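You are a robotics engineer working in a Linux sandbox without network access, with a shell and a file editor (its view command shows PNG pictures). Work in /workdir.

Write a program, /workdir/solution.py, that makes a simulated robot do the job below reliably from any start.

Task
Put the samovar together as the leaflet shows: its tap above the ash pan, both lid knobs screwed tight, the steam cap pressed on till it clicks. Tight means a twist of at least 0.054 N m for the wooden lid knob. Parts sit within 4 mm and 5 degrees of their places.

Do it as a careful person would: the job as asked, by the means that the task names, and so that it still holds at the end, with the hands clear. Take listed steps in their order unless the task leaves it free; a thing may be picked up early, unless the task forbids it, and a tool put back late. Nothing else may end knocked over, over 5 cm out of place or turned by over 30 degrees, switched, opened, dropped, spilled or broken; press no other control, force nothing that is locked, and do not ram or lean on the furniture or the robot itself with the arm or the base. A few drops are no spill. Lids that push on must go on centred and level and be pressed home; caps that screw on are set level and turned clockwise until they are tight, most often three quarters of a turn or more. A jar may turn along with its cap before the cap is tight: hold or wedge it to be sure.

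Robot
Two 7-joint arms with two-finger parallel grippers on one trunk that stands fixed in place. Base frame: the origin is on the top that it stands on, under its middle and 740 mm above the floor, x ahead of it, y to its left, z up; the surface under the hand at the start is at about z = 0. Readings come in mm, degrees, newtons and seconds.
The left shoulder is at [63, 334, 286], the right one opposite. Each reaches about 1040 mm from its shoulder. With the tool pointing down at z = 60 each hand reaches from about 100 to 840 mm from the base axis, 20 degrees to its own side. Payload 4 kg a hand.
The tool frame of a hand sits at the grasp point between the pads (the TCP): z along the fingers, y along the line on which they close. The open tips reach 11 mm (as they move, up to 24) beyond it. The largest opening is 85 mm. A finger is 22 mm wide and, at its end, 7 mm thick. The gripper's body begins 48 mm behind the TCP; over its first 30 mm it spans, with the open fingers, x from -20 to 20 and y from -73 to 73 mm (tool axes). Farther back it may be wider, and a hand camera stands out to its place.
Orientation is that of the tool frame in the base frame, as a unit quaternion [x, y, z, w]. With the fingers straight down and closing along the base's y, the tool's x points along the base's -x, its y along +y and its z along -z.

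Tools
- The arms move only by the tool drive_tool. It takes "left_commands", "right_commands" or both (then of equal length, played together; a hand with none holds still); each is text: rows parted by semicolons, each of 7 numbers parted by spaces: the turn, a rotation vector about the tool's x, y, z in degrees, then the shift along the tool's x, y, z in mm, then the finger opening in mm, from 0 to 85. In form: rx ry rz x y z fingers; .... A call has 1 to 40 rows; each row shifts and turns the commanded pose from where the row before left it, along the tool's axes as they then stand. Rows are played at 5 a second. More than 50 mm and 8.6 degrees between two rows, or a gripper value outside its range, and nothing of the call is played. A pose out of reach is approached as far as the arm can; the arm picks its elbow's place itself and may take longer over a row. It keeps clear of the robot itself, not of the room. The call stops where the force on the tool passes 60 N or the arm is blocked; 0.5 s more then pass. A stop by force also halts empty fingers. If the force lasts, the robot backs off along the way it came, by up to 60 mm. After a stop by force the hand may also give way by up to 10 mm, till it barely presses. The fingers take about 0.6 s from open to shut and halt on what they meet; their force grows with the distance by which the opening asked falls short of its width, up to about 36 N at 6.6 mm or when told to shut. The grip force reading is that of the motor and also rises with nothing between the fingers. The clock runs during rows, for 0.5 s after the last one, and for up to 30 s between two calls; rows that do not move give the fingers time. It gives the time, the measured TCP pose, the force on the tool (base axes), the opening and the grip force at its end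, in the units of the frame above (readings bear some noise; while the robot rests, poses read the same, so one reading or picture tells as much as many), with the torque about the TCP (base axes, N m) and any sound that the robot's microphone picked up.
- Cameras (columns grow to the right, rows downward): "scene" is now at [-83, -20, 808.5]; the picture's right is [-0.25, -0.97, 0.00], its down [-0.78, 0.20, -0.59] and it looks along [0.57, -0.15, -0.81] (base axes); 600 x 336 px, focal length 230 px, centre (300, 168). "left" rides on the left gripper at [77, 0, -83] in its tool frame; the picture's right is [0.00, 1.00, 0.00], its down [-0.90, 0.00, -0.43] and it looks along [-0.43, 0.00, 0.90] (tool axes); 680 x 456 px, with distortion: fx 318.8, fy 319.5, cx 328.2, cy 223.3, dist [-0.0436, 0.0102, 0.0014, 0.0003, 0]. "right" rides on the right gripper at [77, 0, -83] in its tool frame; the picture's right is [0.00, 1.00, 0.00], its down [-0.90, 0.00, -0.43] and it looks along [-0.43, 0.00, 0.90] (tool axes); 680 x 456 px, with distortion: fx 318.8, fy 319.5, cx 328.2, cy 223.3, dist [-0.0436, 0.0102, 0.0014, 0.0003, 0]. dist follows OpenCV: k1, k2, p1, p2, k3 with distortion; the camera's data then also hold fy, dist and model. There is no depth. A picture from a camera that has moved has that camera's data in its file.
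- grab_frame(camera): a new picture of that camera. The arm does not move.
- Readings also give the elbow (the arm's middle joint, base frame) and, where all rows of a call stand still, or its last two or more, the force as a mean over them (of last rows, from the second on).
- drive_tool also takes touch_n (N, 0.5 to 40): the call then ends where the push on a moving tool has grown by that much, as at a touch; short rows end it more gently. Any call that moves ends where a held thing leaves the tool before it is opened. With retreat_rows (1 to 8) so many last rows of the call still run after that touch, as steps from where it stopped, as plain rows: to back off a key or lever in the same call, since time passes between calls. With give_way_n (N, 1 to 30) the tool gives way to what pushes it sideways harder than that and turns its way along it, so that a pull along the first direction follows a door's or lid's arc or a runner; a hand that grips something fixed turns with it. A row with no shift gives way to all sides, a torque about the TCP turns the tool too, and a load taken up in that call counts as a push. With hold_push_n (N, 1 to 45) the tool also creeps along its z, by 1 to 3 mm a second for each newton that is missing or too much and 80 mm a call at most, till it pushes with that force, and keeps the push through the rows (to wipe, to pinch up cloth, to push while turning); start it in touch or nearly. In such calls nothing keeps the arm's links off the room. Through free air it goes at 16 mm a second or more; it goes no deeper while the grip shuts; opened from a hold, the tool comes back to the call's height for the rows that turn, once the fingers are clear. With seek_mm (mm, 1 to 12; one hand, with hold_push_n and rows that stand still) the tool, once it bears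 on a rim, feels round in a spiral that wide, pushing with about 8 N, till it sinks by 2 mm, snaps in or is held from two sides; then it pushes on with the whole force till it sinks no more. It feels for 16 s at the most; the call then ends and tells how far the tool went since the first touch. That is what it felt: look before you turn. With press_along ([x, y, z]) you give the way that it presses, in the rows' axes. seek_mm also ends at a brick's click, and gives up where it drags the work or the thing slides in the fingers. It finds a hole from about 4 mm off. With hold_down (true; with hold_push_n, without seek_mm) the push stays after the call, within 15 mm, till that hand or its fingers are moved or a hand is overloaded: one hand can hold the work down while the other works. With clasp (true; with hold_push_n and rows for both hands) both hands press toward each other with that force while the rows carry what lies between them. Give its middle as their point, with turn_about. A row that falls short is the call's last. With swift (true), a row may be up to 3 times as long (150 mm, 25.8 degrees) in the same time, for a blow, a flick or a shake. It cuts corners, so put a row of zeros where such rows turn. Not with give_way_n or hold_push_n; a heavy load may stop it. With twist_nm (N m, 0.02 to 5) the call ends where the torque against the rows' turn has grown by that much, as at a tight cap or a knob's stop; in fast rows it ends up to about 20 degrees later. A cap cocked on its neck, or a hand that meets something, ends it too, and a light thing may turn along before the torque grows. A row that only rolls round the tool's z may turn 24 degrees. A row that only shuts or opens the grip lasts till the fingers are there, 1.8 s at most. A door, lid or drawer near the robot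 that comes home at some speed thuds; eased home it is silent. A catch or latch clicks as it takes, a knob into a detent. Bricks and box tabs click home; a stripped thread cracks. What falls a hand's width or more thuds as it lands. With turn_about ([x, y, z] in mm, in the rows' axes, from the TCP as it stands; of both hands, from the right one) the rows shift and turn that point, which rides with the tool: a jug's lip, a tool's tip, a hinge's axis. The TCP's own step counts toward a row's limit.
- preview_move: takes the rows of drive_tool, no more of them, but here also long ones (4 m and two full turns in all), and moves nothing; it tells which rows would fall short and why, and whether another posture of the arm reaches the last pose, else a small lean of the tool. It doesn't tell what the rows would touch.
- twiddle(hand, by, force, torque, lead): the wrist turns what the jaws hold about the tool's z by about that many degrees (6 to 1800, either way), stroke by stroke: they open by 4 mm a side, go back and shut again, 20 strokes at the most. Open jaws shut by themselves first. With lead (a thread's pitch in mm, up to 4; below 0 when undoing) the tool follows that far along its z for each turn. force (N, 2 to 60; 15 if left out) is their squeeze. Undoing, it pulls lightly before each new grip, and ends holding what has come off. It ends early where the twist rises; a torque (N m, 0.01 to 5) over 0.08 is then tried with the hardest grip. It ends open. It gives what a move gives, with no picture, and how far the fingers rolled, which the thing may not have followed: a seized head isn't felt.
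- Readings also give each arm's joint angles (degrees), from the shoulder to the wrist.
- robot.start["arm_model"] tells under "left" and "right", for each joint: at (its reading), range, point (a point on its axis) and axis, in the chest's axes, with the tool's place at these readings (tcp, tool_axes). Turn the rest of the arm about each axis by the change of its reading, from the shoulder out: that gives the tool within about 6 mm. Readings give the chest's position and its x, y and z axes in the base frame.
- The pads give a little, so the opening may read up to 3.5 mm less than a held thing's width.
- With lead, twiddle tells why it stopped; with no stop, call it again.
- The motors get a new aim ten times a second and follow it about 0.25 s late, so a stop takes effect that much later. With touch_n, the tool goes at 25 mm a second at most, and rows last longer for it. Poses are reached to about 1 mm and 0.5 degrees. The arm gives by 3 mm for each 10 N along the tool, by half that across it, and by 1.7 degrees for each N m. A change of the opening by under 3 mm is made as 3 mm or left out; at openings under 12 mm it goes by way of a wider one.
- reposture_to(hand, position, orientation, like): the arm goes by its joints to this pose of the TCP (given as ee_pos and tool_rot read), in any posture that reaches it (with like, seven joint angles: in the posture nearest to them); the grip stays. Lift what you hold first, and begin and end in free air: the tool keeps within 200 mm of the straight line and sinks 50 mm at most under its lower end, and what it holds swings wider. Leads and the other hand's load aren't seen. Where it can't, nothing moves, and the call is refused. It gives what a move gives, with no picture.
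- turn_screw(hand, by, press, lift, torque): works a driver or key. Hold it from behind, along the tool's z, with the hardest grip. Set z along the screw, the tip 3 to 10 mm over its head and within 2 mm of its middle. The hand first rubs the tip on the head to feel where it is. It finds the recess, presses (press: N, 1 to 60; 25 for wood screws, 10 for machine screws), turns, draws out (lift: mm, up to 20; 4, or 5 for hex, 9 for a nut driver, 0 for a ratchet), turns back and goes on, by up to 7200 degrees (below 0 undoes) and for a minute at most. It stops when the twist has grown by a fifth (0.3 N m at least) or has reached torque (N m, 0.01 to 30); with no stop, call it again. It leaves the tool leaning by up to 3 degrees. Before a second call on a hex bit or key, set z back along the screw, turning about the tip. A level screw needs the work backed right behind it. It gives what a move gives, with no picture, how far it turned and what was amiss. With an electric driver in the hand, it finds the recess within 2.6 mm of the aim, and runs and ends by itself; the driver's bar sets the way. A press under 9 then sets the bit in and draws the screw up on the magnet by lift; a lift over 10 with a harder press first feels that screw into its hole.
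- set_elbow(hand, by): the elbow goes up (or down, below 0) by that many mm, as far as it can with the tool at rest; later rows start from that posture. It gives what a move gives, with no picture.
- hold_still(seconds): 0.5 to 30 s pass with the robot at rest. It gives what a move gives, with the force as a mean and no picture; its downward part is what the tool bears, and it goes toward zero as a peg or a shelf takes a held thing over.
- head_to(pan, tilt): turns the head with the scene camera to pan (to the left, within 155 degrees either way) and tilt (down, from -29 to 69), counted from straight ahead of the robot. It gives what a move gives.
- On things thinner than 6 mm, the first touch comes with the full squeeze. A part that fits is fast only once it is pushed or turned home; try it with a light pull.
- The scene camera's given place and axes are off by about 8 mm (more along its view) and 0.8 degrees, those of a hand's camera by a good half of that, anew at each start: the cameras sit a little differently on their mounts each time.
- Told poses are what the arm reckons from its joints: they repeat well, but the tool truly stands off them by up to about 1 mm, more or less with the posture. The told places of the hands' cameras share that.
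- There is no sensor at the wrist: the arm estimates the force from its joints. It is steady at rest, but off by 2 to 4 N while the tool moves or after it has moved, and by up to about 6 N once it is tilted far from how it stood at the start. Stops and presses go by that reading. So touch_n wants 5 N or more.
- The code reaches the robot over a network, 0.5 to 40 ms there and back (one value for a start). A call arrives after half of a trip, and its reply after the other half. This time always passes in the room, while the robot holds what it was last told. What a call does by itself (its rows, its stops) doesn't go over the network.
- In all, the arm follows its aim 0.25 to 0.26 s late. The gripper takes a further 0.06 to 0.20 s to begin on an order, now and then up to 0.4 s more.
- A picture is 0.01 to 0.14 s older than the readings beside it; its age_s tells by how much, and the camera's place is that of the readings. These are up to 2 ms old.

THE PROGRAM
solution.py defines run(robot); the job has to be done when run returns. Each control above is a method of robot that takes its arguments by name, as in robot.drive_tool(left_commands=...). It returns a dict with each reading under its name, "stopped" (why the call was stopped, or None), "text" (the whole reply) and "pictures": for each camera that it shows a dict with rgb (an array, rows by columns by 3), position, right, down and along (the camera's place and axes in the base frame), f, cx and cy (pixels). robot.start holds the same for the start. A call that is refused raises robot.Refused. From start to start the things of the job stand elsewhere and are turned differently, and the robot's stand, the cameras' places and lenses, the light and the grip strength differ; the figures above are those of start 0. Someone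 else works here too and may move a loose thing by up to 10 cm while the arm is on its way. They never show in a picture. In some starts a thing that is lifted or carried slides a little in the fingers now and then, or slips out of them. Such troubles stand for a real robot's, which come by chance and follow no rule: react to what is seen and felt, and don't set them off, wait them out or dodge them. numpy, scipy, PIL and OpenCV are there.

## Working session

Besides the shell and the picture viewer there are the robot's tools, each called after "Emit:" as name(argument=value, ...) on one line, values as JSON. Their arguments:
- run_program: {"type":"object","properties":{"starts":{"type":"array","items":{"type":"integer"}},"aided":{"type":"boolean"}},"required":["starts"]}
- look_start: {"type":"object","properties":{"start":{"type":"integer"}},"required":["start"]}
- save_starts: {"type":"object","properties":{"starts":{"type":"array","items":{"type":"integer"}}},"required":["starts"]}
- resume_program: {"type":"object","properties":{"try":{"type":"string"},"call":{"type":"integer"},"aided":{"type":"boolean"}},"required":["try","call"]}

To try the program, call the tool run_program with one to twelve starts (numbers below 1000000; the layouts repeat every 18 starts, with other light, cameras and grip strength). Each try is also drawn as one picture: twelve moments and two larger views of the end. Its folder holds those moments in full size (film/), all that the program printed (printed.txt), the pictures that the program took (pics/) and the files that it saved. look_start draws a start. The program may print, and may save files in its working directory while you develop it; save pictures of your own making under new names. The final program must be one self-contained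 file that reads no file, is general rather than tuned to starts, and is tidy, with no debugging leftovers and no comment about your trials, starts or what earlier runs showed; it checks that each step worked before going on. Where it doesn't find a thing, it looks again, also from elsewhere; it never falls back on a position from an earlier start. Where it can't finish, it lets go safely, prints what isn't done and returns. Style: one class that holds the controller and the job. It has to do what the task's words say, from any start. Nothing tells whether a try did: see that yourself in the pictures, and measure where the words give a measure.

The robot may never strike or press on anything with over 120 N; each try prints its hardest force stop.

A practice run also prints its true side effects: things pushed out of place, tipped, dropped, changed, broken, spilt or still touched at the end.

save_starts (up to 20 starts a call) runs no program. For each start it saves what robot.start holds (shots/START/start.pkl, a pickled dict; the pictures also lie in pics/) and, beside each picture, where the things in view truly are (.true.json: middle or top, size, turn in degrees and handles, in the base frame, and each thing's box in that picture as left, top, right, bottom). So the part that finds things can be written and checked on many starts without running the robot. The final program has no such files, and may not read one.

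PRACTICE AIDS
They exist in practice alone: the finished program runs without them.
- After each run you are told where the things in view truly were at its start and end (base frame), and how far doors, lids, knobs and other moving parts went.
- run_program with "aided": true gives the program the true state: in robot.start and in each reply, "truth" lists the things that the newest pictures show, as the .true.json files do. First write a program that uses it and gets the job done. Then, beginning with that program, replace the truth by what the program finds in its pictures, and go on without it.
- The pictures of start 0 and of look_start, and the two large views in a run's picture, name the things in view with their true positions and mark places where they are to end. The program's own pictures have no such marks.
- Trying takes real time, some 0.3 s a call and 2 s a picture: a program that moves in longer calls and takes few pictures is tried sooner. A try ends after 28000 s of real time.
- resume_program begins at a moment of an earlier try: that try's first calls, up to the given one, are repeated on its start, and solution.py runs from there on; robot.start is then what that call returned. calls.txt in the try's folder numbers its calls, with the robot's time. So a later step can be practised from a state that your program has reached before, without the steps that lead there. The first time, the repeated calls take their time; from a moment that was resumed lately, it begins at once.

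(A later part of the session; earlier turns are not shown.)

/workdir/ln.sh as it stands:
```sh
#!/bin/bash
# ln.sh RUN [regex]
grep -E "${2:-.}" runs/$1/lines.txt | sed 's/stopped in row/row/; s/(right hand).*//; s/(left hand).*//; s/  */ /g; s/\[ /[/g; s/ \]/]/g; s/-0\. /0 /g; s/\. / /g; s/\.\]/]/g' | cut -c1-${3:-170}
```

```bash
cd /workdir; cat src/a_geom.py src/c_wsearch.py; cat dev.py x6.py
```

```text
"""Assemble the samovar: find each part by its 3-D edge model, carry it, seat it, check it."""
import re
from collections import namedtuple
from functools import lru_cache, partial
from itertools import accumulate, combinations, islice, product
from types import SimpleNamespace as Record

import cv2
import numpy as np
from scipy.ndimage import binary_erosion
from scipy.spatial import cKDTree
from scipy.spatial.transform import Rotation

UP = np.array([0.0, 0.0, 1.0])


# ---------------------------------------------------------------- poses (4 x 4, mm and degrees)

def unit(v):
    return v / np.maximum(np.linalg.norm(v, axis=-1, keepdims=True), 1e-9)


def wrap(angle, period=360):
    return (angle + period / 2) % period - period / 2


def frame(at=(0, 0, 0), turn=(0, 0, 0)):
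    """The pose at a point, turned by a rotation vector."""
    pose = np.eye(4)
    pose[:3, :3] = Rotation.from_rotvec(np.radians(turn)).as_matrix()
    pose[:3, 3] = at
    return pose


def upright(at, yaw):
    return frame(at, (0, 0, yaw))


def inverse(pose):
    return np.linalg.inv(pose)


def carry(pose, points):
    return np.asarray(points, float) @ pose[:3, :3].T + pose[:3, 3]


def turn_of(pose):
    return Rotation.from_matrix(pose[:3, :3]).as_rotvec(degrees=True)


def yaw_of(pose):
    return np.degrees(np.arctan2(pose[1, 0] - pose[0, 1], pose[0, 0] + pose[1, 1]))


def tilt_of(pose):
    return np.degrees(np.arccos(np.clip(pose[2, 2], -1, 1)))


def moved(pose, shift=(0, 0, 0), turn=(0, 0, 0)):
    """The pose shifted along, and turned in place about, the axes of the outer frame."""
    out = frame(turn=turn) @ pose
    out[:3, 3] = pose[:3, 3] + shift
    return out


def raised(pose, height):
    return moved(pose, UP * height)


def turned_by(pose, yaw):
    """The pose turned about its own z."""
    return pose @ upright((0, 0, 0), yaw)


def distance(a, b):
    return np.linalg.norm((a - b)[:3, 3])


def bearing(start, end):
    return np.degrees(np.arctan2(end[1] - start[1], end[0] - start[0]))


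def aimed(at, axis):
    """A pose at a point whose z runs along the axis."""
    axis = unit(np.asarray(axis, float))
    hinge = np.cross(UP, axis)
    angle = np.degrees(np.arctan2(np.linalg.norm(hinge), axis[2]))
    return frame(at, unit(hinge + [1e-7, 0, 0]) * angle)


# ---------------------------------------------------------------- shapes
# A shape lists samples of its edges (point, tangent, the normals of the two faces that meet there,
# and how plainly the edge shows when it is no outline) and can tell which points lie inside it.

def spaced(a, b, step=2.0):
    count = max(1, int(round(np.linalg.norm(b - a) / step)))
    return a + (b - a) * ((np.arange(count) + 0.5) / count)[:, None]


def edge_rows(points, tangent, first, second, crease):
    rows = np.empty((len(points), 13))
    rows[:, 0:3], rows[:, 3:6], rows[:, 6:9], rows[:, 9:12], rows[:, 12] = points, tangent, first, second, crease
    return rows


def area_test(outline):
    """A test for points lying within a plane outline."""
    low = outline.min(0) - 1
    size = ((outline.max(0) + 1 - low) * 4).astype(int)
    mask = np.zeros(size[::-1] + 1, np.uint8)
    cv2.fillPoly(mask, [np.round((outline - low) * 4).astype(np.int32)], 1)
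    return lambda u, v: mask[np.clip(np.round((v - low[1]) * 4), 0, size[1]).astype(int),
                             np.clip(np.round((u - low[0]) * 4), 0, size[0]).astype(int)] > 0


def placed(rows, inside, pose):
    rows = rows.copy()
    rows[:, :12] = (rows[:, :12].reshape(-1, 3) @ pose[:3, :3].T).reshape(-1, 12)
    rows[:, :3] += pose[:3, 3]
    back = inverse(pose)
    return Record(rows=rows, inside=lambda points: inside(carry(back, points)))


def lathe(profile, at=(0, 0, 0), axis=UP, crease=0.3):
    """A turned shape; the profile is a closed line of (radius, height), up the outside and down the inside."""
    profile = np.array(profile, float)
    following = np.roll(profile, -1, axis=0)
    ways = unit(following - profile)
    count = 8 * int(np.clip(profile[:, 0].max() / 3, 3, 16))
    angles = np.arange(count) * 2 * np.pi / count

    def around(radial, height, offset=0.0):
        return np.c_[radial * np.cos(angles + offset), radial * np.sin(angles + offset), np.full(count, height)]

    rows, half = [], np.pi / count
    for start, end, way, before in zip(profile, following, ways, np.roll(ways, 1, axis=0)):
        normal, earlier = (way[1], -way[0]), (before[1], -before[0])
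        if start[0] > 0:
            rows.append(edge_rows(around(*start), around(1, 0, np.pi / 2), around(*earlier), around(*normal),
                                  crease * (way @ before < 0.8)))
        if abs(way[1]) > 0.2 and start[0] + end[0] > 0:
            rows += [edge_rows(around(*point), around(*way), around(*normal, -half), around(*normal, half), 0)
                     for point in spaced(start, end)]
    within = area_test(profile)
    return placed(np.vstack(rows), lambda p: within(np.hypot(p[:, 0], p[:, 1]), p[:, 2]), aimed(at, axis))


def prism(outline, low, high, pose=np.eye(4), crease=0.3):
    """An anticlockwise outline in x and y, drawn out from one height to another."""
    outline = np.array(outline, float)
    corners = np.c_[outline, np.zeros(len(outline))]
    following = np.roll(corners, -1, axis=0)
    normals = np.cross(unit(following - corners), UP)
    rows = []
    for start, end, normal, earlier in zip(corners, following, normals, np.roll(normals, 1, axis=0)):
        rows.append(edge_rows(spaced(start + UP * low, start + UP * high), UP, earlier, normal, crease))
        for height, face in ((low, -UP), (high, UP)):
            rows.append(edge_rows(spaced(start, end) + UP * height, unit(end - start), normal, face, crease))
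    within = area_test(outline)
    return placed(np.vstack(rows), lambda p: within(p[:, 0], p[:, 1]) & (p[:, 2] >= low) & (p[:, 2] <= high), pose)


def block(xs, ys, zs, crease=0.3):
    (left, right), (front, back) = sorted(xs), sorted(ys)
    return prism([(left, front), (right, front), (right, back), (left, back)], *zs, crease=crease)


def marking(outline, pose):
    """A figure drawn on a level face, which lies at the given pose."""
    corners = np.c_[outline, np.full(len(outline), 0.2)]
    rows = [edge_rows(spaced(a, b), unit(b - a), UP, UP, 0.9) for a, b in zip(corners, np.roll(corners, -1, axis=0))]
    return placed(np.vstack(rows), lambda points: np.zeros(len(points), bool), pose)


def rod(*knots):
    """A bent round bar through knots of (x, y, z, radius)."""
    knots, pieces = np.array(knots, float), []
    for a, b in zip(knots, knots[1:]):
        length = np.linalg.norm(b[:3] - a[:3])
        piece = lathe([(0, 0), (a[3], 0), (b[3], length), (0, length)], a[:3], b[:3] - a[:3], crease=0)
        piece.rows = piece.rows[np.abs(piece.rows[:, 3:6] @ unit(b[:3] - a[:3])) > 0.5]
        pieces.append(piece)
    return pieces


def thinned(points, spacing):
    cells = (points // spacing).astype(int) @ [1, 1000, 1000000]
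    return points[np.unique(cells, return_index=True)[1]]


def solid(shapes):
    """Shapes joined into one body, with a grid of the millimetre cubes that it fills and points on its skin."""
    rows = np.vstack([shape.rows for shape in shapes])
    owner = np.repeat(np.arange(len(shapes)), [len(shape.rows) for shape in shapes])
    beside = 0.7 * (rows[:, 6:9] - rows[:, 9:12])
    seam = np.any([(owner != number) & (shape.inside(rows[:, :3] + beside) | shape.inside(rows[:, :3] - beside))
                   for number, shape in enumerate(shapes)], axis=0)
    low = np.floor(rows[:, :3].min(0)) - 2
    filled = np.zeros((rows[:, :3].max(0) - low + 4).astype(int), bool)
    for shape in shapes:
        a = np.maximum((shape.rows[:, :3].min(0) - low - 1).astype(int), 1)
        b = np.minimum((shape.rows[:, :3].max(0) - low + 2).astype(int), np.array(filled.shape) - 1)
        for level in range(a[2], b[2]):
            cells = np.mgrid[a[0]:b[0], a[1]:b[1], level:level + 1].reshape(3, -1).T
            filled[a[0]:b[0], a[1]:b[1], level] |= shape.inside(cells + low + 0.5).reshape((b - a)[:2])
    skin = np.argwhere(filled & ~binary_erosion(filled)) + low + 0.5
    return Record(rows=rows, seam=seam, low=low, filled=filled, skin=thinned(skin, 3), rough=thinned(skin, 12))


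def blocked(body, pose, points, eye):
    """Which of the points the body hides from the eye."""
    back = inverse(pose)
    start = carry(back, points) - body.low
    way = unit(carry(back, eye) - body.low - start) + 1e-9
    size = np.array(body.filled.shape)
    a, b = -start / way, (size - start) / way
    enter = np.maximum(np.minimum(a, b).max(1), 0)
    leave = np.minimum(np.maximum(a, b).min(1), np.linalg.norm(points - eye, axis=1) - 25)
    hidden = leave > enter
    if hidden.any():
        steps = np.arange(0, (leave - enter)[hidden].max(), 1.0)
        along = np.minimum(enter[hidden, None] + steps, leave[hidden, None]).astype(np.float32)
        cells = [np.clip(start[hidden, i, None] + along * way[hidden, i, None], 0, size[i] - 1).astype(np.int16)
                 for i in range(3)]
        hidden[hidden] = body.filled[tuple(cells)].any(1)
    return hidden


# ---------------------------------------------------------------- searching the table

LEAFLET_HEIGHT = 280
YAWS = {'foot': range(0, 90, 5), 'ash pan': range(0, 360, 10), 'boiler': range(0, 360, 8), 'teapot': range(0, 360, 8),
        'tap plug': range(0, 180, 20)}


@lru_cache(maxsize=None)
def outline_of(kind, rest):
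    """Samples of the level edges that a part shows from above, as rows of point and tangent."""
    body, pose = body_of(kind), resting(kind, rest)
    above = make_view(dict(rgb=np.zeros((400, 400, 3), np.uint8), right=(1, 0, 0), down=(0, -1, 0), along=(0, 0, -1),
                           position=(0, 0, 900), f=900, cx=200, cy=200))
    index, weight = shown_edges(above, body, pose)
    rows = placed(body.rows[np.sort(index[weight == 1])], None, pose).rows
    rows = rows[np.abs(rows[:, 5]) < 0.5, :6]
    return rows[np.unique(np.linspace(0, len(rows) - 1, 70).astype(int))]


def free_pixels(view):
    """A mask of the pixels that the robot's hand leaves free."""
    mask = np.full(view.size[::-1], FIXED_POINT, np.uint8)
    for body, pose in view.screens:
        points = carry(pose, body.skin[::3])
        for pixel in project(view, points[carry(inverse(view.pose), points)[:, 2] > 25]):
            cv2.circle(mask, (int(pixel[0]), int(pixel[1])), 13, 0, -1)
    return mask


def area_under(views):
    """The lowest and highest corner of the part of the table that the views look down on."""
    eyes = np.array([view.pose[:2, 3] for view in views])
    return np.array([eyes.min(0) - 330, eyes.max(0) + 330])


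def level_edges(views, area, height):
    """A level plane in 2 mm cells: how well (in per cent) the views show an edge there in each of 8 directions."""
    count = ((area[1] - area[0]) // 2).astype(int)
    sums = np.zeros((3, *count[::-1]), np.float32)
    for view in views:
        below = view.pose[:2, 3] - area[0]
        low, high = (np.clip((below + side * 330) // 2, 0, count).astype(int) for side in (-1, 1))
        if (high - low).min() < 3:
            continue
        lines = [area[0, i] + 2.0 * np.arange(low[i], high[i]) for i in (0, 1)]
        grid = np.stack(np.meshgrid(*lines, [height]), -1)[:, :, 0].astype(np.float32)
        pixels = project(view, grid)
        nearness = np.maximum(1 - ((grid[..., :2] - area[0] - below) ** 2).sum(-1) / 330 ** 2, 0)
        weight = sample(view.free, pixels) * in_picture(view, pixels) * nearness
        lab = sample(view.lab, pixels)
        dx, dy = cv2.Sobel(lab, -1, 1, 0, scale=1 / 8), cv2.Sobel(lab, -1, 0, 1, scale=1 / 8)
        xx, xy, yy = (np.einsum('ijk,ijk->ij', a, b) for a, b in ((dx, dx), (dx, dy), (dy, dy)))
        sums[:, low[1]:high[1], low[0]:high[0]] += [(yy - xx) * weight / (xx + yy + 30),
                                                    -2 * xy * weight / (xx + yy + 30), weight]
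    even, odd = sums[:2] / (sums[2] + 0.6)
    return [(100 * np.maximum(np.cos(angle) * even + np.sin(angle) * odd, -0.3)).astype(np.int8)
            for angle in np.arange(8, dtype=np.float32) * np.pi / 4]


def outline_map(level, kind, floor, rest=STANDS):
    """For each cell, how well the kind's outline matches the levels when it rests there, and at which yaw."""
    outline = outline_of(kind, rest)
    heights = np.round((outline[:, 2] + floor) / 4) * 4
    depth, width = level(heights[0])[0].shape
    best, best_yaw = np.zeros((2, depth, width), np.int16)
    rim = 64
    for yaw in YAWS.get(kind, [0]) if rest == STANDS else range(0, 360, min(10, int(310 / np.ptp(outline[:, 0])))):
        rows = carry(upright((0, 0, 0), yaw), outline.reshape(-1, 2, 3))
        places = np.round(rows[:, 0, :2] / 2).astype(int) + rim
        ways = np.round(np.arctan2(rows[:, 1, 1], rows[:, 1, 0]) * 8 / np.pi).astype(int) % 8
        match = np.zeros((depth, width), np.int16)
        for (x, y), way, height in zip(places, ways, heights):
            match[rim:-rim, rim:-rim] += level(height)[way][y:y + depth - 2 * rim, x:x + width - 2 * rim]
        best_yaw[match > best] = yaw
        best = np.maximum(best, match)
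    return best / np.float32(100 * len(heights)), best_yaw


def peaks(score, yaw, area, floor, count):
    """Upright poses at the highest peaks of a map."""
    score = score.copy()
    for _ in range(count):
        row, column = np.unravel_index(score.argmax(), score.shape)
        yield upright((*(area[0] + 2 * np.array([column, row])), floor), yaw[row, column]), score[row, column]
        cv2.circle(score, (int(column), int(row)), 9, -1, -1)


def settle(views, kind, rest, spot, others):
    """Fit a part to the views that rests near a spot and on its level."""
    lying = resting(kind, rest)
    for scales in ((3, 2, 1.5), (1.5, 1, 1)):
        found = fit([track(body_of(kind), spot @ lying, ON_ITS_LEVEL, spot)], views, others, scales)
        moved_to = found.pose @ inverse(lying)
        spot = upright((*moved_to[:2, 3], spot[2, 3]), yaw_of(moved_to))
        found.pose, spot = spot @ lying, facing(views, kind, spot)
    return found


def middle_of(part):
    """The spot on which a part rests."""
    return (part.pose @ inverse(resting(part.kind, rest_at(part.kind, part.pose))))[:2, 3]


def rough_place(views, kind):
    """Where a large round part stands, from views whose camera may be off by a centimetre."""
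    total, area, slack = 0, area_under(views), cv2.getStructuringElement(cv2.MORPH_ELLIPSE, (11, 11))
    for view in views:
        score, yaw = outline_map(lru_cache(maxsize=None)(partial(level_edges, [view], area)), kind, BOARD)
        total = total + cv2.GaussianBlur(cv2.dilate(score, slack), (0, 0), 2) ** 3
    return next(peaks(total, yaw, area, BOARD, 1))[0]


def feature_points(views):
    """Points in the room at which printed or patterned marks show in two views."""
    finder, found = cv2.SIFT_create(1200), []
    for view in views:
        marks, looks = finder.detectAndCompute(view.rgb, view.free)
        if len(marks) > 1:
            lens = np.array([[view.focal[0], 0, view.centre[0]], [0, view.focal[1], view.centre[1]], [0, 0, 1]])
            flat = cv2.undistortPoints(cv2.KeyPoint_convert(marks)[:, None], lens, view.dist)[:, 0]
            found.append((view.pose[:3, 3], unit(np.c_[flat, np.ones(len(flat))] @ view.pose[:3, :3].T), looks))
    points = [np.zeros((0, 3))]
    for (eye, rays, looks), (other_eye, other_rays, other_looks) in combinations(found, 2):
        pairs = np.array([(a.queryIdx, a.trainIdx) for a, b in cv2.BFMatcher().knnMatch(looks, other_looks, 2)
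                          if a.distance < 0.75 * b.distance], int).reshape(-1, 2)
        first, second = rays[pairs[:, 0]], other_rays[pairs[:, 1]]
        normal = np.cross(first, second)
        reach = (np.cross(other_eye - eye, second) * normal).sum(1) / np.maximum((normal ** 2).sum(1), 1e-9)
        sound = (np.abs(unit(normal) @ (other_eye - eye)) < 1.5) & (np.linalg.norm(normal, axis=1) > 0.08)
        points.append((eye + reach[:, None] * first)[sound & (reach > 120)])
    return np.vstack(points)


def leaflet_face(views):
    """Points all over the standing leaflet's face: the steep plane that bears the most marks."""
    points = feature_points(views)
    points = thinned(points[(points[:, 2] > 25) & (points[:, 2] < LEAFLET_HEIGHT)], 6)
    if len(points) < 30:
        return np.zeros((0, 3))
    a, b, c = points[np.random.default_rng(0).integers(len(points), size=(3, 400))]
    normals = unit(np.cross(b - a, c - a))
    near = np.abs(((points - a[:, None]) * normals[:, None]).sum(2)) < 4
    steep = np.linalg.norm(normals[:, :2], axis=1) > 0.6
    points = points[near[(near.sum(1) * steep).argmax()]]
    middle = points.mean(0)
    normal = np.linalg.svd(points - middle, full_matrices=False)[2][2]
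    across = unit(np.cross(UP, normal))
    slope = np.cross(normal, across)
    if len(points) < 30 or slope[2] < 0.6:
        return np.zeros((0, 3))
    left, right = np.percentile((points - middle) @ across, [2, 98])
    return np.array([middle + across * side + slope * (height - middle[2]) / slope[2]
                     for side in np.arange(left - 50, right + 60, 10) for height in range(0, LEAFLET_HEIGHT, 10)])


# ================================================================ practice only
import pickle, base64, time
ATTEMPTS = 4; PECKS = PECKS[:8]
np.set_printoptions(precision=1, suppress=True, linewidth=200)
TRUE = {'samovar foot': 'foot', 'fire grate': 'grate', 'samovar boiler': 'boiler', 'flue pipe': 'flue pipe', 'boiler lid': 'lid',
        'teapot crown': 'crown', 'porcelain teapot': 'teapot', 'tea strainer': 'strainer', 'teapot lid': 'teapot lid', 'ash pan': 'ash pan',
        'tap plug': 'tap plug', 'wooden lid knob': 'knob', 'steam cap': 'steam cap', 'samovar leaflet': 'leaflet'}
OFFSET = {'boiler': (0, -27.7), 'teapot': (-0.3, 0)}
def true_pose(t):
    kind = TRUE[t['name']]
    return upright([*t['centre'][:2], t['foot_top_z'][0]], t['yaw']) @ frame([*-np.array(OFFSET.get(kind, (0, 0))), 0])
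class Spy:
    def __init__(s, robot, n=0): s.r, s.n, s.start, s.Refused, s.truth, s.log = robot, n, robot.start, robot.Refused, [], []; s.wall = {}; s.cpu = []; s.c0 = time.process_time(); s.owner = None
    def __getattr__(s, k):
        def call(**kw):
            s.n += 1; t0 = time.time(); s.cpu.append(time.process_time() - s.c0)
            try: r = getattr(s.r, k)(**kw)
            except s.Refused as e:
                s.n -= 1; s.owner.say('REFUSED', k, str(e)[:150]); raise
            s.wall[k] = s.wall.get(k, 0) + time.time() - t0; s.c0 = time.process_time()
            if r.get('truth'): s.truth = r['truth']
            s.log.append('%d %s %s -> %s' % (s.n, k, str(kw)[:260], r['text'][:1600] if k != 'grab_frame' else ''))
            heard = re.findall(r'heard:.*', r['text'])
            if heard or k == 'twiddle' and r['stopped'] or k == 'reposture_to' and r['stopped']: s.owner.say('EVENT', k, heard, str(r['stopped'])[:70], re.findall(r'rolled: \S+', r['text']))
            return r
        return call
class Dev(SamovarAssembler):
    loud = False
    def __init__(s, robot):
        super().__init__(Spy(robot)); s.robot.owner = s; s.shots = []; s.lines = []; s.ctx = ''
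    def say(s, *a):
        line = ' '.join(str(x) for x in (s.robot.n, *a)); s.lines.append(line)
        if s.loud: print(line)
    def err(s, part, pose):
        ts = [t for t in s.robot.truth if TRUE.get(t['name']) == part.kind]
        if not ts: return ''
        t = min(ts, key=lambda t: np.linalg.norm(true_pose(t)[:3, 3] - pose[:3, 3]))
        if t['tilt'] > 6 or tilt_of(pose) > 6: return 'cerr %s t%d/%.0f' % (carry(pose, (part.body.rows[:, :3].min(0) + part.body.rows[:, :3].max(0)) / 2) - t['centre'], t['tilt'], tilt_of(pose))
        return 'err %s %s t%d' % ((pose - true_pose(t))[:3, 3], '' if part.kind not in ('foot', 'ash pan', 'boiler', 'lid', 'tap plug', 'teapot') else '%.1f' % wrap(yaw_of(pose) - t['yaw']), t['tilt'])
    def measure(s, part, views, leeway, reach):
        import sys
        found = super().measure(part, views, leeway, reach)
        if not found.sure and found.seen and s.robot.truth:
            ts = [true_pose(t) for t in s.robot.truth if TRUE.get(t['name']) == part.kind and t['tilt'] < 4]
            if any(distance(t, found.pose) < 3 for t in ts) and sys._getframe(1).f_code.co_name != 'confirm': s.say('FALSE ALARM')
        s.say(sys._getframe(1).f_code.co_name, part.name, '%.2f/%d' % (found.score, found.seen), (found.pose - part.pose)[:3, 3], 'y%.1f t%.1f' % (wrap(yaw_of(found.pose) - yaw_of(part.pose)), tilt_of(found.pose)), s.err(part, found.pose))
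        return found
    def see_load(s, view):
        before = s.held.shown; found = super().see_load(view); h = s.held; c = inverse(view.tool @ h.grip.pinch) @ found.pose @ inverse(before) @ h.grip.pinch
        s.say(' load', h.part.name, '%.2f/%.2f/%d' % (found.score, h.score, found.seen), 'w%.1f' % s.state[h.hand + '_width'], c[:3, 3], turn_of(c), 'ADOPT' * (h.shown is not before), s.err(h.part, h.part.pose), 'stop' * bool(s.state['stopped']), 'lag', ((s.aim[h.hand] - view.tool) @ h.pose)[:3, 3])
        return found
    def examine(s, part):
        r0 = rest_at(part.kind, part.pose).tilt; best = super().examine(part)
        s.say('examine', part.name, 'was', r0, 'now', rest_at(part.kind, best.pose).tilt, '%.2f/%d' % (best.score, best.seen), 'tilt %.0f' % tilt_of(best.pose), 'floor %.1f' % carry(best.pose, part.body.rows[:, :3])[:, 2].min(), 'lost' * part.lost, s.err(part, best.pose))
        return best
    def set_down(s, spot):
        part = s.held.part; hand = s.held.hand; super().set_down(spot); s.look(hand); s.say(' down', part.name, 'tilt %.0f' % tilt_of(spot), s.err(part, spot))
    def take(s, plan):
        step = plan.step
        s.say('PLAN', step.name, 't%.0f' % s.state['time_s'], plan.hand, 'gc', plan.grip.cost, 'turn', plan.turn, 'spin', plan.spin, 'cost %.1f' % plan.cost)
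        super().take(plan); h = s.held
        s.say(' grip', 'w%.1f' % h.width, 'F', s.state[h.hand + '_grip_force'], '%.2f' % h.score, (h.pose - inverse(h.grip.pose))[:3, 3], s.err(h.part, s.tool(h.hand) @ h.pose))
    def insert(s, seat, way, depth, push=5):
        n = len(s.shots); h = s.held; s.say(' lag', ((s.aim[h.hand] - s.tool(h.hand)) @ h.pose)[:3, 3]); super().insert(seat, way, depth, push)
        s.say(' in', s.held.part.name, 'pecks', (len(s.shots) - n) // 2, (s.held.part.pose - seat)[:3, 3], 'F', s.state[s.held.hand + '_ft_force'])
    def search(s, parts, views):
        super().search(parts, views)
        s.say('search', len(views), 't%.0f' % s.state['time_s'], 'missing', [p.name for p in parts if p.lost], [(p.name, p.pose[:3, 3].round().tolist()) for p in parts if not p.lost and len(parts) < 4])
    def survey(s):
        super().survey(); s.say('mounts', {h: m.change.round(1).tolist() for h, m in s.mounts.items()}, 'leaflet', len(s.leaflet))
    def find_front(s):
        super().find_front(); s.say('front', s.foot.pose[:3, 3], '%.1f' % yaw_of(s.foot.pose), s.err(s.foot, s.foot.pose))
    def assemble(s, step):
        try: super().assemble(step)
        except Setback as e:
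            s.say('SETBACK', step.name, e); raise
        finally: s.dump()
    def persist(s, step):
        s.mark(); super().persist(step)
    def screw_tight(s, hand):
        n = s.robot.n; super().screw_tight(hand); s.say(' screwed', (s.robot.n - n - 1) // 2, 'strokes')
    def look(s, hand):
        n = s.robot.n + 1
        s.shots.append(dict(n=n, hand=hand, tool=s.tool(hand), w=s.state[hand + '_width'], mount=s.mounts[hand].change.copy(),
                            poses={k: None if p.lost else p.pose for k, p in s.parts.items()}, held=s.held and s.held.part.name, inhand=s.held and s.held.pose))
        try: v = super().look(hand)
        finally: s.shots[-1]['truth'] = s.robot.truth
        s.last = v; v.n = n
        return v
    def mark(s):
        pickle.dump(dict(n=s.robot.n, aim=s.aim, opening=s.opening, mounts={h: vars(m) for h, m in s.mounts.items()}, leaflet=s.leaflet.astype(np.float32), front=s.front_known,
                         parts={k: {a: b for a, b in vars(p).items() if a != 'body'} for k, p in s.parts.items()}), open('state%03d.pkl' % s.robot.n, 'wb'))
    def restore(s):
        d = pickle.loads(base64.b64decode(STATE)); s.robot.n = d['n']; s.opening = d['opening']; s.leaflet = d['leaflet']; s.front_known = d['front']; s.started = True
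        for h, m in d['mounts'].items(): vars(s.mounts[h]).update(m)
        for k, p in d['parts'].items(): vars(s.parts[k]).update(p)
        s.state = s.robot.r.start; s.aim = d['aim']
    def dump(s):
        pickle.dump(s.shots, open('shots.pkl', 'wb')); open('log.txt', 'w').write('\n'.join(s.robot.log)); open('lines.txt', 'w').write('\n'.join(s.lines))
def run(robot):
    d = Dev(robot)
    try:
        if STATE: d.restore()
        experiment(d)
    except Exception:
        import traceback; print(re.sub(r"\n    .*", "", traceback.format_exc())[-900:])
    finally:
        d.say('end t%.0f' % d.state['time_s'], 'wall', {k: round(v) for k, v in d.robot.wall.items()}, 'cpu', round(sum(d.robot.cpu)), 'MB', __import__('resource').getrusage(0).ru_maxrss // 1024); d.dump()
def experiment(d): d.run()
```

```bash
cd /workdir; ls runs | tr '\n' ' '; echo; python yw.py 018 | cut -c1-260; cat yw.py mv.py | head -60
```

```text
002_start1 004_start0 005_start0 006_start0 007_start0 008_start0 008_start10 008_start11 008_start16 008_start2 008_start21 008_start23 008_start35 008_start41 008_start5 008_start6 008_start8 009_start0 010_start0 010_start2 010_start6 010_start8 011_start0 011_start2 011_start5 011_start6 011_start8 012_start8 013_start0 013_start2 013_start5 013_start6 013_start8 014_start0 014_start10 014_start11 014_start16 014_start2 014_start21 014_start23 014_start35 014_start41 014_start5 014_start6 014_start8 015_start100 015_start101 015_start102 015_start103 015_start104 015_start105 015_start106 015_start107 015_start108 015_start109 015_start110 015_start113 016_start120 016_start121 016_start122 016_start123 016_start124 016_start125 016_start126 016_start127 016_start128 016_start129 016_start130 016_start131 017_start109 017_start120 017_start121 017_start122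 017_start123 017_start124 017_start125 017_start126 017_start127 017_start128 017_start129 017_start130 018_start132 018_start133 018_start134 018_start135 018_start136 018_start137 018_start138 018_start139 018_start140 018_start141 018_start142 018_start149 019_start142 020_start142 021_start142 022_start142 023_start142 
018_start132
   115 c:boile F96.0 B2.0 L- P- | 130 b:boile F96.0 B2.0 L- P2.0 | 181 b:boile F96.0 B2.0 L4.0 P2.0 | 282 c:left F96.0 B0.0 L-2.0 P0.0 | 361 b:lid F96.0 B0.0 L-3.0 P0.0 | 482 c:right F96.0 B-1.0 L-7.0 P-1.0
018_start133
   114 c:boile F65.0 B4.0 L- P-
018_start134
   119 c:boile F99.0 B1.0 L- P- | 134 b:boile F99.0 B1.0 L- P1.0 | 144 c:tap F99.0 B2.0 L- P1.0 | 184 b:boile F99.0 B2.0 L4.0 P1.0 | 193 c:lid F99.0 B3.0 L4.0 P-30.0 | 282 c:left F99.0 B2.0 L1.0 P-30.0 | 341 c:right F99.0 B-2.0 L-6.0 P-34.0
018_start135
   115 c:boile F68.0 B2.0 L- P- | 135 b:boile F68.0 B2.0 L- P1.0 | 185 b:boile F68.0 B2.0 L4.0 P1.0 | 281 c:left F68.0 B-1.0 L0.0 P-1.0 | 340 c:right F68.0 B-1.0 L-2.0 P-1.0
018_start136
   113 c:boile F90.0 B1.0 L- P- | 128 b:boile F90.0 B1.0 L- P1.0 | 178 b:boile F90.0 B1.0 L4.0 P1.0 | 274 c:left F90.0 B0.0 L1.0 P0.0 | 333 c:right F90.0 B-2.0 L-4.0 P-1.0
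018_start137
   125 c:boile F86.0 B1.0 L- P- | 140 b:boile F86.0 B1.0 L- P2.0 | 150 c:tap F86.0 B2.0 L- P2.0 | 189 b:boile F86.0 B2.0 L4.0 P2.0 | 297 c:left F86.0 B0.0 L-1.0 P0.0 | 371 c:right F86.0 B-3.0 L-6.0 P-3.0
018_start138
   124 c:boile F87.0 B-21.0 L- P- | 187 c:boile F87.0 B-12.0 L- P- | 202 b:boile F87.0 B-12.0 L- P2.0
018_start139
   114 c:boile F101.0 B2.0 L- P- | 129 b:boile F101.0 B2.0 L- P1.0 | 179 b:boile F101.0 B2.0 L3.0 P1.0 | 188 c:lid F101.0 B1.0 L2.0 P2.0 | 216 c:steam F101.0 B1.0 L1.0 P2.0 | 305 c:left F101.0 B-1.0 L-1.0 P0.0 | 363 c:right F101.0 B-4.0 L-9.0 P-4.0
018_start140
   114 c:boile F83.0 B1.0 L- P- | 129 b:boile F83.0 B1.0 L- P2.0 | 178 b:boile F83.0 B1.0 L4.0 P2.0 | 278 c:left F83.0 B0.0 L0.0 P0.0 | 337 c:right F83.0 B-2.0 L-5.0 P-2.0
018_start141
   114 c:boile F91.0 B1.0 L- P- | 129 b:boile F91.0 B1.0 L- P1.0
018_start142
   114 c:boile F115.0 B-6.0 L- P- | 184 c:boile F115.0 B0.0 L- P- | 199 b:boile F115.0 B0.0 L- P2.0 | 214 c:tap F115.0 B1.0 L- P2.0 | 254 b:boile F115.0 B1.0 L3.0 P2.0 | 294 c:steam F115.0 B1.0 L4.0 P2.0 | 355 c:left F115.0 B0.0 L-1.0 P0.0 | 419 c:right F115.0
018_start149
   
"""yaw history: python yw.py RUNPREFIX"""
import sys,glob,pickle,re,numpy as np
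N={'samovar foot':'F','samovar boiler':'B','boiler lid':'L','tap plug':'P'}
for run in sorted(glob.glob('runs/%s*'%sys.argv[1])):
    shots=pickle.load(open(run+'/shots.pkl','rb')); lines=open(run+'/lines.txt').read().split('\n')
    marks={int(l.split()[0]):l.split()[1][:1]+':'+l.split()[2][:5] for l in lines if re.match(r'\d+ (confirm|bring) (boiler|lid|steam|left|right|crown|tap|teapot lid|flue)',l)}
    last={}; out=[]; prev=None
    for s in shots:
        for t in s['truth']:
            if t['name'] in N: last[N[t['name']]]=t
        if s['n'] in marks and 'F' in last:
            f=last['F']; w=lambda k:'%.1f'%((last[k]['yaw']-f['yaw']+180)%360-180) if k in last and np.linalg.norm(np.subtract(last[k]['centre'],f['centre'])[:2])<110 and last[k]['centre'][2]>100 else '-'
            cur='F%.1f B%s L%s P%s'%(f['yaw'],w('B'),w('L'),w('P'))
            if cur!=prev: out.append('%d %s %s'%(s['n'],marks[s['n']],cur))
            prev=cur
    print(run[5:]); print('   '+' | '.join(out))
"""jumps of things that were not held: python mv.py RUNPREFIX"""
import sys,glob,pickle,numpy as np
for run in sorted(glob.glob('runs/%s*'%sys.argv[1])):
    shots=pickle.load(open(run+'/shots.pkl','rb')); last={}; out=[]; touched={}
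    for s in shots:
        if s['held']: touched[s['held'].split()[-1]]=s['n']
        for t in s['truth']:
            k=t['name']
            if 'knob' in k or 'shirt' in k: continue
            if k in last:
                n,u=last[k]; d=np.subtract(t['centre'],u['centre']); dy=(t['yaw']-u['yaw']+180)%360-180
                if (np.linalg.norm(d)>4 or abs(dy)>8) and touched.get(k.split()[-1],-9)<n: out.append('%d-%d %s %s y%.0f'%(n,s['n'],k,d.round().astype(int).tolist(),dy))
            last[k]=(s['n'],t)
    print(run[5:],' | '.join(out[:7]))
```

```bash
cd /workdir; ls runs/018_start135; cat runs/018_start135/printed.txt | cut -c1-400 | head -40; ./ln.sh 018_start135 '.' 150 | grep -v ' load ' | head -120
```

```text
calls.txt
film
film.png
lines.txt
log.txt
pics
printed.txt
shots.pkl
solution.py
state044.pkl
state070.pkl
state092.pkl
state115.pkl
state145.pkl
state168.pkl
state194.pkl
state222.pkl
state281.pkl
state340.pkl
state363.pkl
state388.pkl
state411.pkl
Setback with the tap plug: it stands a little differently than was thought.
The samovar is assembled.
44 search 16 t70 missing [] []
44 search 16 t70 missing [] []
44 mounts {'right': [2.2, 5.0, 11.1, 0.1, 0.5, -0.1], 'left': [4.5, 0.2, 6.0, -0.1, 0.4, 0.2]} leaflet 1288
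48 find_front foot 0.55/592 [-0.7 0.5 0] y-0.2 t0.0 err [-1.4 0.1 0] -0.1 t0
48 front [462.6 -175.9 0] 67.9 err [-1.4 0.1 0] -0.1 t0
48 PLAN ash pan t106 right gc 2.5 turn 0 spin 0 cost 14.4
51 take ash pan 0.76/145 [0.4 -0.5 -0.1] y0.0 t0.0 err [-0.5 -0.2 -0.1] -0.5 t0
55 grip w16.0 F 23.8 0.69 [0.4 0.2 -0.1] err [-0.6 -0.1 -0] 0.1 t0
61 bring foot 0.70/109 [-0.4 0.4 -0] y0.2 t0.0 err [-1.7 0.5 0] 0.2 t0
62 lag [-0.5 -0.3 0]
66 in ash pan pecks 1 [-0.1 -1.8 2.4] F [0.8, 0.5, 0.0]
70 confirm ash pan 0.50/76 [-0.1 -1.7 -0.2] y0.0 t0.6 err [-0.9 -0.4 -0.2] 0.3 t0
70 PLAN grate t138 right gc 0.0 turn 144 spin 108 cost 9.6
73 take grate 0.55/341 [0.3 -0.1 -0.1] y-0.0 t0.0 err [-0.7 0.7 -0.1] t0
77 grip w14.1 F 23.7 0.56 [0.1 0.2 0.7] err [-0.6 0.2 -0.2] t0
83 bring foot 0.56/888 [-0.1 -1.3 -0.2] y-0.3 t0.0 err [-0.8 -0.8 -0.2] -0.2 t0
84 lag [0.1 0.2 0.4]
88 in grate pecks 1 [0.5 0.2 -0.8] F [0.4, 1.3, 0.3]
92 confirm grate 0.47/262 [0.2 0.1 -0.1] y0.1 t0.1 err [-0.6 -0.6 0.4] t0
92 PLAN boiler t164 right gc 0.0 turn 0 spin 0 cost 9.2
96 take boiler 0.65/604 [-0.6 0 -0.1] y0.1 t0.0 err [-1.1 0.3 -0.1] -0.1 t0
100 grip w4.2 F 20.9 0.47 [-0.3 0.3 -0.1] err [0.2 0.6 -0.4] -0.2 t0
106 bring foot 0.63/525 [0.1 0.1 -0.2] y0.0 t0.0 err [-0.8 -0.6 -0.2] -0.2 t0
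107 lag [0.3 0.5 0.1]
111 in boiler pecks 1 [-0.3 -0.1 -0.5] F [-0.8, 1.3, -5.4]
115 confirm boiler 0.61/639 [-1.6 -0.5 -0.8] y0.4 t0.1 err [-1.4 -0.6 -0.5] -0.1 t0
115 PLAN tap plug t195 right gc 0.0 turn 0 spin 0 cost 10.2
120 take tap plug 0.60/85 [0.6 -0.8 -0] y-27.0 t0.0 err [-0.6 0.7 -0] -0.7 t0
120 SETBACK tap plug it stands a little differently than was thought
122 PLAN tap plug t208 right gc 0.0 turn 0 spin 0 cost 13.3
125 take tap plug 0.65/84 [-0.1 0.2 0] y-0.2 t0.0 err [-0.6 0.8 0] -0.9 t0
129 grip w28.1 F 23.6 0.57 [0.8 -0.2 0.3] err [0.4 0.7 -0] -0.4 t1
135 bring boiler 0.47/651 [1.4 0.1 -0.3] y0.2 t0.0 err [0 -0.5 0.1] 0.0 t0
137 lag [0.2 -0.7 0.2]
141 in tap plug pecks 1 [1.4 -0.6 -1.4] F [0.9, 0.5, 4.5]
145 confirm tap plug 0.49/54 [0.3 -0.2 0.1] y0.3 t0.1 err [-0.5 -0.6 0.1] 0.5 t0
145 PLAN flue pipe t240 right gc 0.0 turn 120 spin 120 cost 8.7
148 take flue pipe 0.65/207 [0 0.4 -0.1] y-0.1 t0.0 err [-1.2 1 -0.1] t0
152 grip w41.4 F 23.6 0.60 [-0.3 0.1 0.1] err [-0.9 0.9 -0.2] t0
158 bring boiler 0.67/962 [-0.2 -0.3 -0.1] y0.2 t0.0 err [-0.2 -0.8 0.2] 0.3 t0
160 lag [-0.4 0 0.4]
164 in flue pipe pecks 1 [0.2 -0.1 -0.3] F [-0.8, 0.9, 0.5]
168 confirm flue pipe 0.77/195 [-0.5 0.3 -0.4] y0.3 t0.2 err [-0.7 0 -0.4] t0
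168 PLAN lid t270 right gc 0.0 turn 0 spin 0 cost 10.7
173 take lid 0.62/426 [0.1 -0.8 -0.3] y-0.4 t0.0 err [-0.3 -1.3 -0.3] 0.0 t0
177 grip w50.2 F 23.8 0.64 [0.8 0.3 -0] err [-0.9 -0.8 -0.3] -0.6 t0
185 bring boiler 0.56/518 [-0.3 0.4 -0.1] y-0.2 t0.0 err [-0.5 -0.3 0.2] 0.0 t0
186 lag [0.1 0.3 -0.3]
190 in lid pecks 1 [0.6 0.3 -0.7] F [0.3, 0.5, 1.0]
194 confirm lid 0.58/270 [0.1 -0.2 -1.2] y0.4 t0.2 err [-0.5 -1 -0.9] -0.7 t0
194 PLAN steam cap t307 right gc 0.0 turn 240 spin 90 cost 16.1
197 take steam cap 0.73/35 [-0.4 -0.2 -0] y-0.2 t0.0 err [-0.3 -0.2 -0] t0
201 grip w15.6 F 23.8 0.54 [0.4 0.2 0.2] err [0.3 0.2 -0] t0
207 bring lid 0.60/542 [0 0.4 -0.3] y0.2 t0.0 err [-0.5 -0.6 -0] -0.4 t0
209 lag [-0.1 0 0.2]
212 EVENT drive_tool ['heard: snap'] None []
213 in steam cap pecks 1 [0.3 0 -2.8] F [-1.1, -0.5, 7.4]
222 confirm steam cap 0.56/22 [-0.9 0.2 0.1] y0.1 t0.1 err [-1.1 -0.6 -0.1] t0
222 PLAN left knob t344 right gc 0.0 turn 180 spin 180 cost 11.1
225 take left knob 0.78/38 [-0.7 -0.1 -0] y0.1 t0.0 err [-0.8 -1.2 -0] t0
229 grip w20.9 F 24.2 0.59 [0.4 0.2 -0.1] err [-0.4 -1 -0] t0
236 bring lid 0.64/462 [-0.4 0.1 -0.4] y0.1 t0.0 err [-0.8 -0.5 -0.1] -0.3 t0
238 lag [-0.1 0 0.2]
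242 in left knob pecks 1 [-0.4 -0.2 -0.6] F [0.9, 0.0, 1.3]
275 EVENT twiddle [] the twist at the wrist rose to the torque asked for ['rolled: 63.0']
277 EVENT twiddle [] the twist at the wrist rose to the torque asked for ['rolled: 2.0']
278 screwed 17 strokes
281 confirm left knob 0.78/30 [-1.5 1.1 -0.1] y0.1 t0.1 err [-0.1 -1 -0.3] t0
281 PLAN right knob t563 right gc 0.0 turn 240 spin 180 cost 10.5
285 take right knob 0.71/39 [-0.5 0.1 -0] y-0.5 t0.0 err [-0.6 0.1 -0] t0
289 grip w20.5 F 24.2 0.48 [0.3 0.7 0.5] err [0 -1 -0] t0
295 bring lid 0.42/311 [1.3 -0.3 -0.2] y-1.8 t0.0 err [-0.5 -0.8 0.1] 1.9 t0
297 lag [0 0.2 0]
301 in right knob pecks 1 [1.2 0.2 -0.8] F [-2.0, 1.4, 1.8]
334 EVENT twiddle [] the twist at the wrist rose to the torque asked for ['rolled: 63.0']
336 EVENT twiddle [] the twist at the wrist rose to the torque asked for ['rolled: 2.0']
337 screwed 17 strokes
340 confirm right knob 0.68/32 [1 -1.6 0.2] y0.1 t0.3 err [-0.3 -0.3 -0] t0
340 PLAN crown t778 right gc 0.0 turn 240 spin 150 cost 8.7
343 take crown 0.60/344 [-0.1 -0.2 -0.1] y0.3 t0.0 err [-0.2 -1 -0.1] t0
347 grip w76.4 F 23.8 0.55 [0.4 0.4 0.6] err [0.1 -0.5 -0.1] t0
354 bring flue pipe 0.52/164 [-1.2 1.8 -0] y-0.3 t0.0 err [-0.9 0.8 -0] t0
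355 lag [0.6 0.2 0.2]
359 in crown pecks 1 [1.1 -0.4 -0.1] F [-0.5, -0.7, 1.4]
363 confirm crown 0.58/285 [0.5 -0.9 -0.2] y-0.2 t0.4 err [-0.4 -0.1 -0.4] t0
363 PLAN teapot t805 right gc 0.0 turn 0 spin 0 cost 10.0
368 take teapot 0.77/295 [-0.5 -0.5 -0.2] y-0.2 t0.0 err [-1 -1.3 -0.2] 0.0 t0
372 grip w8.0 F 23.8 0.56 [-0.1 -0.2 -0.9] err [-1.3 0 0.4] 0.4 t0
379 bring crown 0.56/226 [0.2 0.5 -0.1] y0.0 t0.0 err [-0.2 0.4 -0.3] t0
380 lag [-0.2 0.5 0]
384 in teapot pecks 1 [-0.2 0.5 0.9] F [-0.6, 2.0, -0.6]
388 confirm teapot 0.75/292 [-0.7 0.7 0.5] y-0.4 t0.4 err [-1 -0.2 0] -0.4 t0
388 PLAN strainer t839 right gc 2.5 turn 210 spin 120 cost 14.3
392 take strainer 0.49/127 [0 -0.2 -0] y0.1 t0.0 err [0 -0.7 -0] t0
396 grip w54.0 F 23.6 0.33 [0 0.4 0.6] err [-0.2 -0.9 0.1] t0
402 bring teapot 0.64/518 [-0.4 -1 0.1] y-0.0 t0.0 err [-1.4 -1.2 -0.4] -0.4 t0
403 lag [-0.2 0.1 -0.2]
407 in strainer pecks 1 [-0.2 0.2 0.4] F [-0.5, 1.4, 2.5]
411 confirm strainer 0.64/107 [-1.3 0.3 -0.2] y0.0 t0.3 err [-1.6 -0.7 -0.4] t0
411 PLAN teapot lid t873 right gc 0.0 turn 210 spin 120 cost 9.2
415 take teapot lid 0.83/111 [0.2 -0.6 -0.1] y-0.0 t0.0 err [-0.9 -0.9 -0.1] t0
419 grip w13.7 F 24.1 0.72 [1 0.1 -0.4] err [-0.6 -0.8 -0.1] t0
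425 bring strainer 0.53/197 [0.8 0 0.1] y-0.2 t0.0 err [-0.8 -0.7 -0.1] t0
426 lag [0 0.1 -0.1]
430 in teapot lid pecks 1 [-0.3 -0.2 1.2] F [-1.5, -0.7, 1.6]
434 confirm teapot lid 0.60/111 [1.2 -0.1 -0] y-0.0 t0.3 err [-0.6 -0.8 -0.9] t0
436 end t903 wall {'drive_tool': 1856, 'reposture_to': 441, 'grab_frame': 166, 'twiddle': 2542} cpu 62 MB 349
```

```bash
cd /workdir; for p in 015 016 018; do python mv.py $p | cut -c1-330; done
```

```text
016_start120 
016_start121 71-73 samovar foot [4, -1, 0] y-1 | 73-76 samovar foot [-4, 1, 0] y1
016_start122 185-189 steam cap [0, 0, 0] y11 | 341-382 tap plug [-3, -4, 0] y-2
016_start123 
016_start124 55-62 ash pan [36, 122, -8] y24
016_start125 355-396 tap plug [-4, -4, 0] y-2
016_start126 293-334 tap plug [-4, -5, 0] y-3 | 358-401 steam cap [0, 4, -1] y-3
016_start127 
016_start128 76-83 fire grate [-28, 57, 0] y9 | 96-102 fire grate [17, 179, -8] y4 | 212-219 boiler lid [6, -45, 0] y4 | 274-277 teapot crown [-14, 98, 0] y1
016_start129 247-290 tap plug [1, -4, 0] y-1
016_start130 77-84 fire grate [-4, 34, 0] y8
016_start131 75-83 ash pan [7, -7, 0] y1 | 89-93 ash pan [-82, 37, 0] y2
018_start132 243-282 steam cap [2, 4, 0] y-6 | 443-482 tap plug [-2, -4, 0] y-1 | 443-482 steam cap [-1, 4, 0] y-5 | 498-502 flue pipe [10, 1, 3] y0 | 498-502 boiler lid [54, 6, 56] y0 | 498-502 steam cap [54, 6, 57] y1 | 502-504 flue pipe [-10, -1, -3] y0
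018_start133 110-114 samovar foot [7, 17, 0] y-23 | 110-114 fire grate [6, 18, 0] y-4 | 110-114 ash pan [6, 8, 0] y-23 | 137-143 samovar boiler [-151, -127, -74] y-79 | 137-147 samovar leaflet [-28, 16, 0] y-8
018_start134 186-189 flue pipe [-1, 1, 0] y10 | 186-189 tap plug [0, 1, 0] y-30 | 302-341 boiler lid [-3, -3, 0] y-7 | 302-341 tap plug [-1, -7, 0] y-4 | 302-341 steam cap [-3, 3, 0] y-7
018_start135 242-281 steam cap [2, 4, 0] y-4
018_start136 190-194 steam cap [1, 1, 0] y-10 | 294-333 tap plug [-2, -4, 0] y-1
018_start137 201-205 steam cap [0, 0, 0] y-9 | 258-297 steam cap [2, 5, 0] y-4 | 332-371 tap plug [-3, -5, 0] y-3
018_start138 120-124 samovar foot [-8, -13, 0] y7 | 120-124 fire grate [-9, -13, 0] y12 | 120-124 ash pan [-6, -12, 0] y7
018_start139 266-305 tap plug [1, -4, 0] y-2 | 324-363 tap plug [-1, -6, 0] y-4 | 324-363 steam cap [-3, 4, 0] y-8
018_start140 237-278 steam cap [1, 4, 0] y-3 | 298-337 tap plug [-3, -4, 0] y-2
018_start141 135-137 samovar boiler [-5, -4, 7] y3 | 137-140 samovar foot [6, -1, 0] y2 | 137-140 fire grate [6, -1, 0] y2 | 137-140 samovar boiler [10, 2, -7] y-2 | 137-140 ash pan [6, 0, 0] y2
018_start142 110-114 samovar foot [-2, -21, 0] y6 | 110-114 fire grate [-1, -21, 0] y6 | 110-114 ash pan [-2, -18, 0] y7 | 314-355 steam cap [-1, 5, 0] y-4 | 380-419 steam cap [-3, 3, 0] y-5
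018_start149 102-105 samovar foot [45, -86, 0] y11 | 109-113 samovar foot [2, 16, 0] y1 | 113-115 samovar foot [10, 65, 0] y8Traceback (most recent call last):
  File "/workdir/mv.py", line 4, in <module>
    shots=pickle.load(open(run+'/shots.pkl','rb')); last={}; out=[]; touched={}
                      ~~~~^^^^^^^^^^^^^^^^^^^^^^^
FileNotFoundError: [Errno 2] No such file or directory: 'runs/015_start100/shots.pkl'
```

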